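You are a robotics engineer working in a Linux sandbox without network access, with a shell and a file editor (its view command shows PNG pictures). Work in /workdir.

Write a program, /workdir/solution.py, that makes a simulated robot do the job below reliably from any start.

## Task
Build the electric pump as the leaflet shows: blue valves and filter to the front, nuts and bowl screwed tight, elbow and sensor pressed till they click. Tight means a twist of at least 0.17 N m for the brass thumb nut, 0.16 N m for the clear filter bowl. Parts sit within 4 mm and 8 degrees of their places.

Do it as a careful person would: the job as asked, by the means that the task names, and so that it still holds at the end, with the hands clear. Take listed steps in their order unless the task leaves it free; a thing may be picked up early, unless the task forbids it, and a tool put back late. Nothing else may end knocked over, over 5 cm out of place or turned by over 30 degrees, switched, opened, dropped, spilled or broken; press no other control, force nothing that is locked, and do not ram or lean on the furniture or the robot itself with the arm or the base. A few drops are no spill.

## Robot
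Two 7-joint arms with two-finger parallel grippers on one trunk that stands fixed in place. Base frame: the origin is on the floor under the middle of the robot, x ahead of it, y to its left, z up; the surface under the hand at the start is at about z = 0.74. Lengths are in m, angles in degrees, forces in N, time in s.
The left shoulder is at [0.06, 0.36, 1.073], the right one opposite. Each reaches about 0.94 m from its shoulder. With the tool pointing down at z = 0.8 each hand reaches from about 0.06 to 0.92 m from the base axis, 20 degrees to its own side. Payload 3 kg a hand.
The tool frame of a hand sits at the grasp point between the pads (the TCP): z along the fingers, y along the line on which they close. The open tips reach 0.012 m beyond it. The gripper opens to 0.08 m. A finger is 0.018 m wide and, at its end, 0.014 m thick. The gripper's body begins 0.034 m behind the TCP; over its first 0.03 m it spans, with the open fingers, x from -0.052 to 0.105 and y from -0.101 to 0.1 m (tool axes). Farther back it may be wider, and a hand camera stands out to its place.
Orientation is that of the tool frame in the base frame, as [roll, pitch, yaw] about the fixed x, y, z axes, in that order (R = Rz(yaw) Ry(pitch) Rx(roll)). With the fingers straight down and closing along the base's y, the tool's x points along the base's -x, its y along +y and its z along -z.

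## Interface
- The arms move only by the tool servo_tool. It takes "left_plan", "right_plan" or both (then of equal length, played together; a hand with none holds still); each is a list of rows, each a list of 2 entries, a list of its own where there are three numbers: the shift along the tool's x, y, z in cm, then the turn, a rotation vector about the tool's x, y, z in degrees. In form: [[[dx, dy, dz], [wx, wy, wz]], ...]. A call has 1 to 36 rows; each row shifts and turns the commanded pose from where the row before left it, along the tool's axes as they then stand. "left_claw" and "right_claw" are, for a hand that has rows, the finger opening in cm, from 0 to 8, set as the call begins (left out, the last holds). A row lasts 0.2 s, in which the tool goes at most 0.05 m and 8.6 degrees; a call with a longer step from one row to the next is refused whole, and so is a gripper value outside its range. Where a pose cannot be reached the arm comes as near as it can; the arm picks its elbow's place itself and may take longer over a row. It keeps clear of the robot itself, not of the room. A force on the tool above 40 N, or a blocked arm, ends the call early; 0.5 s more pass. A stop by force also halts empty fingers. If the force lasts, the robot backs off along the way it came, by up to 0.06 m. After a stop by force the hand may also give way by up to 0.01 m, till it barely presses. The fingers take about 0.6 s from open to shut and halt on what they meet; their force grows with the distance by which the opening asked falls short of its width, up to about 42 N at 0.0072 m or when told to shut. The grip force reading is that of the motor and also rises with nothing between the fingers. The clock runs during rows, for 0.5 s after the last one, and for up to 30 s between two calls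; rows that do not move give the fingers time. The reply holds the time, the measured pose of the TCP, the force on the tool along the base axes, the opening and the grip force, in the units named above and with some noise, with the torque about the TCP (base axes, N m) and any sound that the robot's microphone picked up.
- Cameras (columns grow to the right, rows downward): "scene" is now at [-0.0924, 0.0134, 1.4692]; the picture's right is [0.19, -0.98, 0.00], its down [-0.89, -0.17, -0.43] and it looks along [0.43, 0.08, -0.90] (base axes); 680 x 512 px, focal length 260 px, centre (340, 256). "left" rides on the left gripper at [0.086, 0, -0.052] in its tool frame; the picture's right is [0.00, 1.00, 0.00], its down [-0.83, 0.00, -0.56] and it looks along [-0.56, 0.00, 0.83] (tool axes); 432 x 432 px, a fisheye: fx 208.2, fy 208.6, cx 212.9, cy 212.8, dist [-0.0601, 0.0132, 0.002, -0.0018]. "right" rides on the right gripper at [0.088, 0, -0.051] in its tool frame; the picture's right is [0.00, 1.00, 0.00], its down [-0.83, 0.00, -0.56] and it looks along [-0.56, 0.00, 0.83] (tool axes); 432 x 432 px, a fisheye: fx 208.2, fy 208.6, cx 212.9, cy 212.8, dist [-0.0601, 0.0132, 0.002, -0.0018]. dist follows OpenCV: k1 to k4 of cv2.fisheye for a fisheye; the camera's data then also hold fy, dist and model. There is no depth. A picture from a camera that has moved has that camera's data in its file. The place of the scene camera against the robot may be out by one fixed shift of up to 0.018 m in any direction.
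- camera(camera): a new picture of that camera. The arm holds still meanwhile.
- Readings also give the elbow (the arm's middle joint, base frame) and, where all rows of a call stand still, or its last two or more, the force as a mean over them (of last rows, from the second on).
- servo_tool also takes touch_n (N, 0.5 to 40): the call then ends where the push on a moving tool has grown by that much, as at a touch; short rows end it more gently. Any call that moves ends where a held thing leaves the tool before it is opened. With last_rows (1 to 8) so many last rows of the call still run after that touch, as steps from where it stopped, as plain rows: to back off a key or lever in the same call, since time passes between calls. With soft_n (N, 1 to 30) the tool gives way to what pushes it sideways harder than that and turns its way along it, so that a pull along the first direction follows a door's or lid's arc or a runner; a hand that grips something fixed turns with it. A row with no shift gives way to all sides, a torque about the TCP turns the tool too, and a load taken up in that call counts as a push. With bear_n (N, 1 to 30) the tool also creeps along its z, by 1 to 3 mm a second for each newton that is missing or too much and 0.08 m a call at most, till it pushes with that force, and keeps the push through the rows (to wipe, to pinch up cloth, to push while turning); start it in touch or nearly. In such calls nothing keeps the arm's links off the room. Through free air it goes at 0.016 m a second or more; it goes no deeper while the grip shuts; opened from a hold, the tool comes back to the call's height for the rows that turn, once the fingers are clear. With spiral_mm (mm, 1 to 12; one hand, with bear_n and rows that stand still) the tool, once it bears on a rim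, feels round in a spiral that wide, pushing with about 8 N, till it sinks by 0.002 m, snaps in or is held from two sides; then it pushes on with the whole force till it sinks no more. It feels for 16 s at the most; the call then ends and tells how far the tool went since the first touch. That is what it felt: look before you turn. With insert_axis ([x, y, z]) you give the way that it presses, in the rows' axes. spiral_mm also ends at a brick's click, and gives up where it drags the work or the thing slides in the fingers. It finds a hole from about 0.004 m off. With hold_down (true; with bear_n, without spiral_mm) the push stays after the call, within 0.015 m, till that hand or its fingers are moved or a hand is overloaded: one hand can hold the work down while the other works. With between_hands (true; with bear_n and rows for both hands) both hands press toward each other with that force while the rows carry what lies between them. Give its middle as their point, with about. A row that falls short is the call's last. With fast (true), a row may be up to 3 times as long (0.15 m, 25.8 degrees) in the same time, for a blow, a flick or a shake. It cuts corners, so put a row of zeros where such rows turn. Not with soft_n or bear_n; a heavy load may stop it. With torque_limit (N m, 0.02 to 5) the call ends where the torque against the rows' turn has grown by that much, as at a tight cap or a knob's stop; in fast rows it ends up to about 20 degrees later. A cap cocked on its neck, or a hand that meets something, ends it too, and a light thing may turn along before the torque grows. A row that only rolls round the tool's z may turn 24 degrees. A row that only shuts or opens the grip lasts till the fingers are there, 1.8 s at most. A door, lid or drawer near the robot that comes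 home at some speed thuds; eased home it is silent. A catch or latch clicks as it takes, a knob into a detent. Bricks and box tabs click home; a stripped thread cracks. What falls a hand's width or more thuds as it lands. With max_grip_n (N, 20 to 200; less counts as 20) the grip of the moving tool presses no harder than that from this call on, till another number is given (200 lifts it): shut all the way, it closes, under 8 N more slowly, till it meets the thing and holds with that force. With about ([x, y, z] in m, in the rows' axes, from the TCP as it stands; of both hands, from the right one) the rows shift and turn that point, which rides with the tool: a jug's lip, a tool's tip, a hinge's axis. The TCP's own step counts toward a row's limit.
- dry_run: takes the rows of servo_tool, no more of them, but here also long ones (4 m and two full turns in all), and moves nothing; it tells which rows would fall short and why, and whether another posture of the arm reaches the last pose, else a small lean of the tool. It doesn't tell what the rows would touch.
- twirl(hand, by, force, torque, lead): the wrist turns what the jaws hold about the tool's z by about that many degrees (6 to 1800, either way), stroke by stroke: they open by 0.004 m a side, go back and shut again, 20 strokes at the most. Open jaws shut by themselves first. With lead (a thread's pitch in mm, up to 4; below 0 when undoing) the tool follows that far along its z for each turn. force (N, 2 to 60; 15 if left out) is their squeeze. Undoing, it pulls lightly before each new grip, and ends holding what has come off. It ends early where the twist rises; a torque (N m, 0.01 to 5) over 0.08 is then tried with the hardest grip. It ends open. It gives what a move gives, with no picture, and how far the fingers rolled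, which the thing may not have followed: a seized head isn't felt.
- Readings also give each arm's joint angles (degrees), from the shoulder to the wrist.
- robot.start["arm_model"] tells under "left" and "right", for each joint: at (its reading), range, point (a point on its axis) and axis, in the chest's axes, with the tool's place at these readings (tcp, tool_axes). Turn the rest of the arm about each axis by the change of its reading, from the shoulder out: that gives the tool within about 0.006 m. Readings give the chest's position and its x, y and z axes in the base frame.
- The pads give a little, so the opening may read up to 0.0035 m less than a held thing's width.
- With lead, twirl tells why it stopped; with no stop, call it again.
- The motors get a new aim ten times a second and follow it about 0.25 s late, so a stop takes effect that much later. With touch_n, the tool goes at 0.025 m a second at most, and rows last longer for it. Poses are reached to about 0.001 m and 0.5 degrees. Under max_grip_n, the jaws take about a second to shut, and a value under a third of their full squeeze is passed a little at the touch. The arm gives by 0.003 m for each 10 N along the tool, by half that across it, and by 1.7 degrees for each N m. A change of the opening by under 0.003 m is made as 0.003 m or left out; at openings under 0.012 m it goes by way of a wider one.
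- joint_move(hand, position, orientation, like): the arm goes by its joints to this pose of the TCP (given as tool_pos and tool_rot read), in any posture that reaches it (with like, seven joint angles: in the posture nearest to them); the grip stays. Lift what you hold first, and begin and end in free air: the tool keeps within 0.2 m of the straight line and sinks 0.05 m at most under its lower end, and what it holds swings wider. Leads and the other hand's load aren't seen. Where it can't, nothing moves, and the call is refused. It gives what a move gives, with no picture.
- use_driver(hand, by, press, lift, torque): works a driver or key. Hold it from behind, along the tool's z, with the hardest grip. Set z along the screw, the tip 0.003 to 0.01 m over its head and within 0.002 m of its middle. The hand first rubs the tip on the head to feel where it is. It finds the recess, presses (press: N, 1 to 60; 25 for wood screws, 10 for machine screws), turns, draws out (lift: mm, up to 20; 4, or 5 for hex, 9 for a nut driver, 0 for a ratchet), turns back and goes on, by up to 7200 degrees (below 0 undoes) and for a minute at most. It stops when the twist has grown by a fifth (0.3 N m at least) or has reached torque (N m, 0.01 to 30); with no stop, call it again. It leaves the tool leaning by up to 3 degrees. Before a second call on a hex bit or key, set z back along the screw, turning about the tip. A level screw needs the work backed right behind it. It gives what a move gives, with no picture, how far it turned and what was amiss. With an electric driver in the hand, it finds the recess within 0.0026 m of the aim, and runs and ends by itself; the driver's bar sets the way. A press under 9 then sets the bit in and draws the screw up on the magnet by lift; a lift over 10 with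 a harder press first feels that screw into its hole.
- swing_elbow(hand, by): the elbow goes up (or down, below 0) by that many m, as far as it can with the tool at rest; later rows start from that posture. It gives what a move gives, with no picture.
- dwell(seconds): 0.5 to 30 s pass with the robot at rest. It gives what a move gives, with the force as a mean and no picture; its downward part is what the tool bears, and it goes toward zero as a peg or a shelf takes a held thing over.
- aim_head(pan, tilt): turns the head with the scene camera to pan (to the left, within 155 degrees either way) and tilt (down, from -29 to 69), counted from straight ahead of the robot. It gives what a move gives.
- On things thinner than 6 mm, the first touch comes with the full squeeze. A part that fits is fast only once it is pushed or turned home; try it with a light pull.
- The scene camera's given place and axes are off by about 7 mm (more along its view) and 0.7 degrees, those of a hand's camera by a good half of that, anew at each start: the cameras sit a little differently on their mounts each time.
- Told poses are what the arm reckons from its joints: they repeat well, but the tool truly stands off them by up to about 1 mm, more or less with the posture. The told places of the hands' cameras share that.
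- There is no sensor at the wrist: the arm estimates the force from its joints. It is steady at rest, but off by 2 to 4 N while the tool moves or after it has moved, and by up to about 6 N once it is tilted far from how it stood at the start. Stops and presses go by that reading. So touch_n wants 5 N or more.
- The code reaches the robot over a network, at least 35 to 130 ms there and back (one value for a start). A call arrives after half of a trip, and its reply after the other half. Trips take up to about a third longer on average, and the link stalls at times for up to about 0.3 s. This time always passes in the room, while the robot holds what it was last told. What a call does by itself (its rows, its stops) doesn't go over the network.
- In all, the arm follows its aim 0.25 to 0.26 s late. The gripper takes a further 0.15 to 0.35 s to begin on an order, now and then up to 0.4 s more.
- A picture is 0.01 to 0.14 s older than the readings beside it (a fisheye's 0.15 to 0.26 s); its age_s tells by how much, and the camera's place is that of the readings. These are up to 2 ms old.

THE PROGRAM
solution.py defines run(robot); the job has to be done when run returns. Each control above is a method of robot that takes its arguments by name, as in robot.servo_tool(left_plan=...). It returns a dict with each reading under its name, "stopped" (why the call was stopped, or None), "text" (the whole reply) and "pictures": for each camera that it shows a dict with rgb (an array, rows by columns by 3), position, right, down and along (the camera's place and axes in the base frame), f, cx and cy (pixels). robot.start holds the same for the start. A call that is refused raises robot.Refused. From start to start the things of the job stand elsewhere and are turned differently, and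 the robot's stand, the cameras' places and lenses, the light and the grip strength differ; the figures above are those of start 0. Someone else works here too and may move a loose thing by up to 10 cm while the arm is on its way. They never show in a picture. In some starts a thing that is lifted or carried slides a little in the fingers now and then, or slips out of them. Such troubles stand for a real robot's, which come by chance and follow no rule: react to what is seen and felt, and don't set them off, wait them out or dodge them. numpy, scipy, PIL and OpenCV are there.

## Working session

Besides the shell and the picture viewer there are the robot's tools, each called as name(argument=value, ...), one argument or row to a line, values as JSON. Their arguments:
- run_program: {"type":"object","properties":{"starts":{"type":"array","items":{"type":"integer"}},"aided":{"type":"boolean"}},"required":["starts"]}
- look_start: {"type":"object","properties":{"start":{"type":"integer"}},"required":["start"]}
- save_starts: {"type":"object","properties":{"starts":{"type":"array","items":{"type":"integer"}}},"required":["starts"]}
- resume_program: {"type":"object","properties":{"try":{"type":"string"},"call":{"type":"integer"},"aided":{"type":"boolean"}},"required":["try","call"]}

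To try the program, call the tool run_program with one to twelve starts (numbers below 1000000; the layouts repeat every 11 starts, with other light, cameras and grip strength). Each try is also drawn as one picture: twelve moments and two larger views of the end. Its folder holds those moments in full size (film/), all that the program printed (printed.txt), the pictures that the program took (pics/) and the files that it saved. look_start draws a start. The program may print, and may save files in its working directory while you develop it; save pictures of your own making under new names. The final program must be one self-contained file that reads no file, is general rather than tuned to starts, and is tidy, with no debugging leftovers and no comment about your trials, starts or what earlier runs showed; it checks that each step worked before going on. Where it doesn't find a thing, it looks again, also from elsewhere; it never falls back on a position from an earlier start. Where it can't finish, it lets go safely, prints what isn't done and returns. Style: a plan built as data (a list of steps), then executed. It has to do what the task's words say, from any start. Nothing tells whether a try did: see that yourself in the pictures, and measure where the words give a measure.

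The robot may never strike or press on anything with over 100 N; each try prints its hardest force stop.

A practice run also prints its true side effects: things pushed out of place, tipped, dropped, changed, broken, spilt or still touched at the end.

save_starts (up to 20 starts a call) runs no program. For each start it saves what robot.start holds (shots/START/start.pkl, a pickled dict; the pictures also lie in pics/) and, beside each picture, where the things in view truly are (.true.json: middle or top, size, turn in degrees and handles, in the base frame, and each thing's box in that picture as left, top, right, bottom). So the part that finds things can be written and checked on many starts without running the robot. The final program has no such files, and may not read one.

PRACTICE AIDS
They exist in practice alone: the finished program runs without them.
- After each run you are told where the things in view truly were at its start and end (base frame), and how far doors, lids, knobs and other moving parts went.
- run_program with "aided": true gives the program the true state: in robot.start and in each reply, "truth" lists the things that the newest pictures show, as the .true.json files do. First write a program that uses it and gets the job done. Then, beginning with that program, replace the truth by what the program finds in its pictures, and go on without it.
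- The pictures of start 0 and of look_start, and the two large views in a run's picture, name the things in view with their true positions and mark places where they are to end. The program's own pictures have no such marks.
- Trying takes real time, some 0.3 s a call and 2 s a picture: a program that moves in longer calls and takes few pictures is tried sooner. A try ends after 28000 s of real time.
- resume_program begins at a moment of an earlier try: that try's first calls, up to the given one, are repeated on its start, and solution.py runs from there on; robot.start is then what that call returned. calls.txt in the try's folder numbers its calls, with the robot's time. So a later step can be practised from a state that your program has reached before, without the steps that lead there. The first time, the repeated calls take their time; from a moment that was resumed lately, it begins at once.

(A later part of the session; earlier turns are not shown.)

```bash
cd /workdir; ls; wc -l src/*.py dev/*.py
```

```text
build.py
dev
pics
runs
shots
solution.py
src
src_v1
start0
   248 src/a_geometry.py
   156 src/b_models.py
   259 src/c_vision.py
   169 src/c_vision2.py
   107 src/d_room.py
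   135 src/e_arm.py
   138 src/f_grasp.py
   125 src/g_bench.py
    91 src/h_plan.py
   408 src/i_job.py
    41 dev/base.py
    55 dev/cam.py
     5 dev/ed.py
    30 dev/exp1.py
    33 dev/exp2.py
    83 dev/exp3.py
    14 dev/exp4.py
    96 dev/exp5.py
    56 dev/exp6.py
    11 dev/exp_common.py
   128 dev/geo.py
     7 dev/look6.py
    16 dev/m_base.py
    31 dev/m_big.py
    22 dev/m_fing.py
    41 dev/m_parts.py
    32 dev/mock.py
    14 dev/ortho.py
  1836 dev/sol.py
    16 dev/t_cal.py
    23 dev/t_cal2.py
    16 dev/t_cal3.py
    31 dev/t_col.py
    17 dev/t_col2.py
    32 dev/t_col3.py
    31 dev/t_det.py
    25 dev/t_feas.py
    13 dev/t_find.py
    13 dev/t_l.py
     4 dev/t_lay.py
     7 dev/t_p.py
    22 dev/t_pad.py
    47 dev/t_plan.py
     9 dev/t_r.py
     7 dev/t_x.py
    45 dev/util.py
     8 dev/v1.py
  4753 total
```

```bash
cd /workdir; cat src/a_geometry.py src/b_models.py
```

```text
"""Builds the electric pump of the leaflet.

Lengths are in mm and angles in degrees; a pose is a 4 x 4 matrix in the base frame unless
its name says otherwise.  Every part is described by a few solids.  The same description is
used to find the part in pictures, to choose a grasp and to keep the hands clear of it.
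"""
import collections
import contextlib
import functools
import itertools
from dataclasses import dataclass, field

import cv2
import numpy as np
from scipy.spatial.transform import Rotation


# ---------------------------------------------------------------- poses

X, Y, Z = np.eye(3)
DOWN = np.diag([-1.0, 1.0, -1.0, 1.0])


class Trouble(Exception):
    """Something did not go as it should."""


def unit(v):
    return v / np.maximum(np.linalg.norm(v, axis=-1, keepdims=True), 1e-9)


def shift(*v):
    m = np.eye(4)
    m[:3, 3] = np.ravel(v)
    return m


def turn(axis, angle=1.0):
    m = np.eye(4)
    m[:3, :3] = cv2.Rodrigues(np.radians(np.asarray(axis, float) * angle))[0]
    return m


def inverse(m):
    return np.linalg.inv(m)


def apply(m, points):
    return np.asarray(points) @ m[:3, :3].T + m[:3, 3]


def rotvec(m):
    return Rotation.from_matrix(m[:3, :3]).as_rotvec(degrees=True)


def angle_between(a, b):
    return np.degrees(np.arctan2(np.linalg.norm(np.cross(a, b), axis=-1), (a * b).sum(-1)))


def heading(v):
    return np.degrees(np.arctan2(v[1], v[0]))


def raised(pose, height):
    return shift(0, 0, height) @ pose


def swing(a, b):
    """The shortest rotation that takes direction a to direction b."""
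    axis = np.cross(a, b)
    return turn(unit(axis) if np.linalg.norm(axis) > 1e-6 else X, angle_between(a, b))


def nudge(pose, x, pivot):
    """The pose shifted by x[:3] and turned by x[3:] about the pivot."""
    return shift(pivot + x[:3]) @ turn(x[3:]) @ shift(-pivot) @ pose


def distance(a, b):
    return float(np.linalg.norm(a[:3, 3] - b[:3, 3]))


def swerve(a, b):
    """The angle by which two poses are turned against each other."""
    return float(np.linalg.norm(rotvec(inverse(a) @ b)))


# ---------------------------------------------------------------- shapes

def spaced(length, step):
    n = max(1, round(length / step))
    return (np.arange(n) + 0.5) / n


def passing(points, rays, centre, radius):
    """The numbers of the rays that come within the radius of the centre."""
    way = centre - points
    along = np.maximum(np.einsum("ij,ij->i", way, rays), 0)
    return np.flatnonzero(np.einsum("ij,ij->i", way, way) - along ** 2 < radius ** 2)


class Solid:
    """A convex prism along the z of its frame.

    It keeps its planes, samples of its edges (point, direction, the two faces' normals,
    crease) and samples of its skin (point, normal).  Without height it is a painted patch
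    or the mouth of a hole on the face of another solid.
    """

    def __init__(self, outline, z0, z1, paint, frame=None, step=2.0, lines="bts"):
        self.paint, self.patch, self.step = paint, z0 == z1, step
        frame = np.eye(4) if frame is None else frame
        low, high = (np.c_[outline, np.full(len(outline), z)] for z in (z0, z1))
        sides = np.roll(low, -1, 0) - low
        normals = unit(np.cross(sides, Z))
        planes = np.c_[np.vstack([normals, Z, -Z]), np.r_[(normals * low).sum(1), z1, -z0]]
        edges, skin = [np.zeros((0, 13))], [np.zeros((0, 6))]

        def add(target, points, *rest):
            target.append(np.c_[points, np.tile(np.hstack(rest), (len(points), 1))])

        levels = np.outer(spaced(z1 - z0, step), Z * (z1 - z0))
        for i, (side, normal) in enumerate(zip(sides, normals)):
            along = np.outer(spaced(np.linalg.norm(side), step), side)
            if "t" in lines:
                add(edges, high[i] + along, unit(side), Z if self.patch else normal, Z, 1)
            if self.patch:
                continue
            if "b" in lines:
                add(edges, low[i] + along, unit(side), normal, -Z, 1)
            if "s" in lines:
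                add(edges, low[i] + levels, Z, normals[i - 1], normal, normal @ normals[i - 1] < 0.8)
            add(skin, (low[i] + along[:, None] + levels).reshape(-1, 3), normal)
        span = np.ptp(outline, axis=0)
        grid = np.stack(np.meshgrid(*(spaced(s, step) * s for s in span)), -1).reshape(-1, 2) + outline.min(0)
        grid = grid[(grid @ planes[:-2, :2].T < planes[:-2, 3]).all(1)]
        if not self.patch:
            add(skin, np.c_[grid, np.full(len(grid), z1)], Z)
            add(skin, np.c_[grid, np.full(len(grid), z0)], -Z)
        r = frame[:3, :3].T
        edges, skin = np.vstack(edges), np.vstack(skin)
        self.edges = np.c_[apply(frame, edges[:, :3]), edges[:, 3:6] @ r, edges[:, 6:9] @ r,
                           edges[:, 9:12] @ r, edges[:, 12]]
        self.skin = np.c_[apply(frame, skin[:, :3]), skin[:, 3:] @ r]
        self.corners = apply(frame, np.vstack([low, high]))
        self.normals = planes[:, :3] @ r
        self.offsets = planes[:, 3] + self.normals @ frame[:3, 3]
        self.centre = (self.corners.min(0) + self.corners.max(0)) / 2
        self.radius = np.linalg.norm(self.corners - self.centre, axis=1).max()

    def gap(self, points):
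        """How far the points lie outside the solid; below zero inside."""
        return (points @ self.normals.T - self.offsets).max(-1)

    def crosses(self, points, rays):
        """Which of the rays that leave the points pass through the solid."""
        near = passing(points, rays, self.centre, self.radius)
        hit = np.zeros(len(points), bool)
        if len(near):
            rate = rays[near] @ self.normals.T + 1e-9
            t = (self.offsets - 0.05 - points[near] @ self.normals.T) / rate
            hit[near] = np.where(rate > 0, t, 1e9).min(1) - np.where(rate < 0, t, 0).max(1, initial=0) > 0.4
        return hit


def cylinder(radius, z0, z1, paint, at=(0, 0), **more):
    n = int(np.clip(radius * 2.5, 16, 40))
    a = spaced(n, 1) * 2 * np.pi
    return Solid(np.c_[np.cos(a), np.sin(a)] * radius + at, z0, z1, paint, **more)


def block(length, width, z0, z1, paint, at=(0, 0), corner=0, **more):
    outline = []
    for k, signs in enumerate([(1, 1), (-1, 1), (-1, -1), (1, -1)]):
        for a in np.radians(90 * k + (np.linspace(0, 90, 5) if corner else np.zeros(1))):
            outline.append(signs * (np.array([length, width]) / 2 - corner) + corner * np.array([np.cos(a), np.sin(a)]))
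    return Solid(np.array(outline) + at, z0, z1, paint, **more)


def disc(radius, z, paint=None, at=(0, 0), under=False):
    """A round patch facing up, or down if under; without paint, a hole."""
    frame = shift(*at, z) @ turn(X, 180 * under)
    return cylinder(radius, 0, 0, paint, frame=frame)


def bore(radius, z0, z1, at=(0, 0)):
    return [disc(radius, z0, at=at, under=True), disc(radius, z1, at=at)]


class Shape:
    """Solids and patches that move as one."""

    def __init__(self, *pieces):
        self.pieces = pieces
        self.solids = [s for s in pieces if not s.patch]
        self.edges = np.vstack([s.edges for s in pieces])
        skin = np.vstack([s.skin for s in self.solids])
        paint = np.concatenate([np.full(len(s.skin), s.paint, object) for s in self.solids])
        outside = np.all([s.gap(skin[:, :3] + 0.2 * skin[:, 3:]) > 0 for s in self.solids], axis=0)
        for s in pieces:
            if s.patch:
                paint[s.gap(skin[:, :3]) < 0.05] = s.paint
        self.corners = np.vstack([s.corners for s in self.solids])
        self.low, self.high = self.corners.min(0), self.corners.max(0)
        random = np.random.default_rng(0)
        areas = np.concatenate([np.full(len(s.skin), s.step ** 2) for s in self.solids])
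        order = np.argsort(random.exponential(1 / areas))
        painted = order[(outside & np.array([p in PAINTS for p in paint]))[order]][:400]
        self.skin = skin[painted]
        self.paint = np.array([PAINTS.index(p) for p in paint[painted]], int)
        self.few_edges = random.permutation(self.edges)[:400]
        self.centre = (self.low + self.high) / 2
        self.radius = np.linalg.norm(self.corners - self.centre, axis=1).max()

    def hides(self, points, eye):
        rays = unit(eye - points)
        hit = np.zeros(len(points), bool)
        near = passing(points, rays, self.centre, self.radius)
        for solid in self.solids if len(near) else ():
            hit[near] |= solid.crosses(points[near], rays[near])
        return hit

    def edges_seen(self, eye, few=False):
        e = self.few_edges if few else self.edges
        ray = eye - e[:, :3]
        first, second = (e[:, 6:9] * ray).sum(1) > 0, (e[:, 9:12] * ray).sum(1) > 0
        e = e[(first ^ second) | (first & second & (e[:, 12] > 0))]
        return e[~self.hides(e[:, :3], eye)]

    def skin_seen(self, eye):
        """Points seen on the skin, their paints and how squarely they face the eye."""
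        facing = (unit(eye - self.skin[:, :3]) * self.skin[:, 3:]).sum(1)
        keep = np.flatnonzero(facing > 0.15)
        keep = keep[~self.hides(self.skin[keep, :3], eye)]
        return self.skin[keep, :3], self.paint[keep], facing[keep]

    def halo(self, eye, width):
        """Points that are seen just outside the outline."""
        e = self.few_edges
        ray = unit(eye - e[:, :3])
        rim = np.flatnonzero(((e[:, 6:9] * ray).sum(1) > 0) ^ ((e[:, 9:12] * ray).sum(1) > 0))
        across = unit(np.cross(e[rim, 3:6], ray[rim]))
        points = e[rim, :3] + width * across * np.sign((across * (e[rim, 6:9] + e[rim, 9:12])).sum(1, keepdims=True))
        return points[~self.hides(points - 2 * self.radius * ray[rim], eye)]

    def meets(self, points):
        points = points[((points > self.low) & (points < self.high)).all(1)]
        return len(points) > 0 and any(s.gap(points).min() < 0 for s in self.solids)


# ---------------------------------------------------------------- the kit

# How the materials look: mean, spread and correlation of lightness, redness and blueness (log scale).
COLOURS = [
    ("wood", (4.38, 0.36, -0.47), (0.241, 0.036, 0.057), (-0.2, 0.2, -0.6)),
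    ("wood", (4.73, 0.33, -0.41), (0.166, 0.034, 0.046), (0.0, 0.0, -0.3)),
    ("mat", (4.79, -0.16, -0.12), (0.223, 0.022, 0.018), (0.0, -0.1, 0.1)),
    ("brass", (4.36, 0.25, -0.81), (0.306, 0.115, 0.229), (-0.3, 0.4, -0.8)),
    ("brass", (5.00, 0.16, -0.64), (0.231, 0.107, 0.209), (-0.3, 0.2, -0.9)),
    ("orange", (4.42, 0.61, -0.76), (0.286, 0.084, 0.181), (-0.3, 0.4, -0.8)),
    ("orange", (4.86, 0.54, -0.52), (0.180, 0.060, 0.090), (-0.3, 0.5, -0.5)),
    ("steel", (4.64, 0.09, -0.10), (0.267, 0.033, 0.039), (-0.2, 0.4, -0.5)),
    ("grey", (4.28, 0.12, -0.12), (0.377, 0.076, 0.081), (-0.5, 0.5, -0.9)),
    ("grey", (4.54, 0.04, -0.05), (0.226, 0.022, 0.024), (0.0, 0.1, -0.1)),
    ("black", (3.59, 0.07, -0.07), (0.235, 0.033, 0.029), (-0.1, 0.1, 0.2)),
    ("black", (3.61, 0.02, -0.14), (0.429, 0.132, 0.075), (-0.5, 0.2, -0.7)),
    ("cream", (4.96, 0.13, -0.29), (0.242, 0.025, 0.031), (-0.1, 0.3, -0.2)),
    ("cream", (4.60, 0.18, -0.31), (0.393, 0.074, 0.097), (-0.5, 0.6, -0.7)),
    ("white", (5.00, 0.04, -0.10), (0.315, 0.054, 0.029), (0.4, 0.3, -0.1)),
    ("clear", (4.91, -0.02, -0.06), (0.191, 0.044, 0.040), (0.0, 0.1, -0.7)),
    ("clear", (4.70, -0.05, -0.08), (0.258, 0.037, 0.029), (0.4, 0.5, 0.4)),
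    ("blue", (4.28, -0.32, 0.40), (0.342, 0.101, 0.072), (0.7, -0.3, -0.7)),
    ("blue", (4.36, -0.24, 0.18), (0.331, 0.063, 0.105), (0.5, -0.3, -0.7)),
    ("red", (4.24, 0.86, -0.14), (0.335, 0.133, 0.047), (-0.4, 0.5, -0.1)),
    ("red", (4.34, 0.42, -0.13), (0.350, 0.215, 0.031), (-0.3, 0.4, -0.3)),
    ("green", (4.23, -0.59, -0.53), (0.297, 0.146, 0.118), (0.5, 0.2, 0.7)),
    ("board", (4.59, 0.19, -0.31), (0.307, 0.044, 0.059), (-0.4, 0.3, -0.8)),
    ("motor", (3.96, -0.19, 0.12), (0.283, 0.095, 0.081), (-0.1, 0.4, -0.8)),
    ("gauze", (4.49, -0.07, -0.12), (0.258, 0.043, 0.032), (0.4, 0.3, 0.3)),
    ("chrome", (4.67, 0.25, -0.12), (0.275, 0.112, 0.049), (-0.3, 0.5, -0.6)),
    ("chrome", (4.24, 0.33, -0.33), (0.286, 0.052, 0.119), (-0.3, 0.6, -0.6)),
    ("seal", (4.69, 0.31, -0.11), (0.274, 0.089, 0.050), (-0.6, 0.6, -0.7)),
    ("paper", (4.92, 0.09, -0.13), (0.301, 0.031, 0.040), (-0.3, 0.4, -0.5)),
]
PAINTS = list(dict.fromkeys(row[0] for row in COLOURS))
BACKGROUND = {"wood": 0.4, "mat": 0.25, "paper": 0.06}

STUDS = [(-42, 0), (42, 0)]
SIDEWAYS = turn(Y, 90)


@dataclass(frozen=True)
class Hold:
    """Where the pads may close on a part: a stretch of its z, seen along the closing line."""
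    width: float
    z: tuple
    at: tuple = (0, 0)
    closing: tuple = None
    length: float = 0
    cost: float = 0


@dataclass(frozen=True, eq=False)
class Kind:
    """A kind of part.  Its z points up as it sits in the pump, with the foot at zero."""
    name: str
    shape: Shape
    paints: tuple
    holds: tuple
    rests: tuple
    turns: int = 0
    two_faced: bool = False


def slab(height, paint):
    return [block(104, 56, 0, height, paint, corner=6, step=3)] + [d for at in STUDS for d in bore(3.3, 0, height, at)]


def tilts(*angles):
    return tuple((a, 0) for a in angles)


def valve(paint):
    shape = Shape(cylinder(3.4, 0, 6.4, paint, step=1.2), cylinder(7.6, 6.4, 8.4, paint, step=1.2),
                  cylinder(6.2, 8.4, 16.6, paint, step=1.2))
    return Kind(paint + " valve", shape, (paint,), (Hold(12.4, (8.4, 16.6)),), tilts(0, 101, 180, 57))


HUB = Kind("hub", Shape(cylinder(13.2, 0, 2.8, "brass"), cylinder(10.4, 2.8, 16.5, "brass"), *bore(4.4, 0, 16.5)),
           ("brass",), (Hold(20.8, (4, 16.5)),), tilts(0, 101, 180, 30))
BEARING = Kind("bearing", Shape(cylinder(17.5, 0, 10.8, "chrome", step=1.5),
                                *[disc(r, z, paint, under=z == 0) for z in (0, 10.8)
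                                  for r, paint in ((15.4, "seal"), (13.3, "chrome"), (11, None))]),
               ("seal", "chrome"), (Hold(35, (0, 10.8)),), tilts(0, 90, 20), two_faced=True)
HOUSING = Kind("housing", Shape(*slab(19.7, "grey"), *bore(19.7, 0, 19.7)),
               ("grey",), (Hold(56, (0, 19.7), closing=(90,), length=90),), tilts(0, 90), 2, True)
DIAPHRAGM = Kind("diaphragm", Shape(*slab(4.8, "black"), *bore(8.4, 0, 4.8, (-16, 0)), *bore(8.4, 0, 4.8, (16, 0))),
                 ("black",), (Hold(56, (0, 4.8), closing=(90,), length=90),), tilts(0), 2, True)
PISTON = Kind("piston", Shape(cylinder(7.6, 0, 5, "orange"), cylinder(11.9, 5, 14.6, "orange")),
              ("orange",), (Hold(24, (5, 14.6)),), tilts(0, 90, 180, 49, 20))
PLATE = Kind("valve plate", Shape(*slab(17.8, "cream"),
                                  *[disc(r, 17.8, paint, (x, y)) for x in (-16, 16)
                                    for y, ring in ((-12, "blue"), (12, "red")) for r, paint in ((9, ring), (3.5, None))],
                                  *[disc(13, 0, at=(x, 0), under=True) for x in (-16, 16)]),
             ("cream", "blue", "red"), (Hold(56, (0, 17.8), closing=(90,), length=90),), tilts(0, 180, 90, -90), 1)
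BLUE_VALVE, RED_VALVE = valve("blue"), valve("red")
BARB = shift(0, -48, 10) @ inverse(SIDEWAYS)
HEAD = Kind("pump head", Shape(*slab(19.8, "black"), cylinder(11, 19.8, 26.8, "black"), disc(6.3, 26.8),
                               cylinder(14, 0, 27.4, "black", (0, 41)), disc(13.9, 27.4, "red", (0, 41)),
                               disc(9.3, 27.4, None, (0, 41)),
                               cylinder(21.3, 0, 23, "black", (0, -48)), cylinder(17.2, 23, 31.3, "black", (0, -48)),
                               disc(13.3, 31.3, at=(0, -48)),
                               cylinder(7, 21.5, 26, "blue", frame=BARB), cylinder(5, 26, 41.5, "black", frame=BARB)),
            ("black",), (Hold(56, (0, 19.8), (36, 0), (90,), 20),), tilts(0, 177), 1)
NUT = Kind("thumb nut", Shape(cylinder(7.3, 0, 5, "brass"), cylinder(12.5, 5, 14.6, "brass"), *bore(3.2, 0, 14.6)),
           ("brass",), (Hold(25, (5, 14.6)),), tilts(0, 90, 180, 44, 20))
FILTER = Kind("filter", Shape(cylinder(12.8, 0, 35.8, "gauze"),
                              *[disc(r, z, paint, under=z == 0) for z in (0, 35.8)
                                for r, paint in ((12.75, "white"), (10.4, None))]),
              ("white", "gauze"), (Hold(25, (16, 35.8)), Hold(25, (8, 28), cost=1)), tilts(0, 90), two_faced=True)
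BOWL = Kind("bowl", Shape(cylinder(21.3, 0, 8, "gauze"), cylinder(21.5, 8, 35.3, "clear", lines="ts"), disc(18, 0, under=True)),
            ("clear",), (Hold(43, (16, 35.3)), Hold(43, (9, 27), cost=1)), tilts(0, 90, 180))
SPOUT = shift(0, 0, 30.5) @ SIDEWAYS
ELBOW = Kind("elbow", Shape(cylinder(7.5, 0, 14, "white"), cylinder(11.1, 14, 38.8, "white"),
                            cylinder(7, 12, 16, "red", frame=SPOUT), cylinder(5.5, 16, 32, "white", frame=SPOUT)),
             ("white",), (Hold(22.2, (14, 38.8), closing=(90, 75, 105)), Hold(43, (26, 35), (10.5, 0), (0,), cost=2),
                          Hold(22.2, (14, 23), closing=(0,), cost=3)), ((0, 0), (90, 10), (-90, 10), (180, 0)), 1)
SENSOR = Kind("sensor", Shape(cylinder(5.7, 0, 8, "brass"), cylinder(12.9, 8, 27.5, "green"),
                              *[block(5, 0.8, 27.5, 34, "brass", (0, y), step=0.6, lines="ts") for y in (-5, 5)]),
              ("green",), (Hold(26, (8, 27.5), closing=tuple(range(0, 180, 30))),),
              ((0, 0), (90, 0), (90, 45), (90, 90), (90, 135), (150, 0)), 2)


# ---------------------------------------------------------------- the work place

# The motor stand.  Its frame is the pump's: origin on the motor plate, x to the right, y to the back.
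STAND = Shape(block(103, 55.5, -4, 0, "steel", step=3), cylinder(3.8, 0, 14, "steel", lines="s"),
              *[cylinder(2.8, 0, 79.5, "steel", at, lines="s") for at in STUDS],
              cylinder(30, -80, -4, "motor", step=4, lines="bs"), block(140, 84, -100, -80, "board", step=4),
              *[disc(4, -80, "steel", (x, y)) for x in (-60, 60) for y in (-32, 32)])
STAND_HEIGHT = 101
TABLE_HEIGHT = 740
MAT_SIZE = (270, 310)
MAT_HEIGHT = 8
CUPS = [(7, 8, (x, -120)) for x in (-100, -45, 10, 65)] + [(11.5, 15, (100, -60)), (9, 8, (100, 5))]
CUP_FLOOR, RAILS = MAT_HEIGHT + 1.5, (-60, 110, MAT_HEIGHT + 8)
MAT = Shape(block(*MAT_SIZE, 0, MAT_HEIGHT, "mat", step=8, lines="t"),
            *[cylinder(r, MAT_HEIGHT, MAT_HEIGHT + h, None, at, lines="") for r, h, at in CUPS],
            *[block(4, 60, MAT_HEIGHT, MAT_HEIGHT + 8, None, (x, 110), lines="") for x in (-90, -30)])
LEAFLET = Shape(block(428, 303, -2, 0, "paper", (0, 151.5), frame=turn(X, 60), step=8, lines="t"))
LEAFLET_ROOM = Shape(*[block(440, 204 - 5 * k, 0, 8.7 * (k + 1), None, (0, 98 + 2.5 * k), step=200) for k in range(32)])


def finger_pads(opening):
    return Shape(*[block(16.6, 8.15, -7, 8.3, "black", (0, side * (opening / 2 + 4)), step=1.2) for side in (1, -1)])


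@functools.cache
def hand_screen(opening):
    """What a hand hides from its own camera."""
    parts = [block(length, outer - inner, z0, z1, None, (0, side * (opening + inner + outer) / 2), step=50)
             for length, inner, outer, z0, z1 in ((18, 0, 15, -8, 9.5), (22, 3, 26, -36, -8)) for side in (1, -1)]
    return Shape(*parts, block(40, 210, -120, -33, None, step=50))
```

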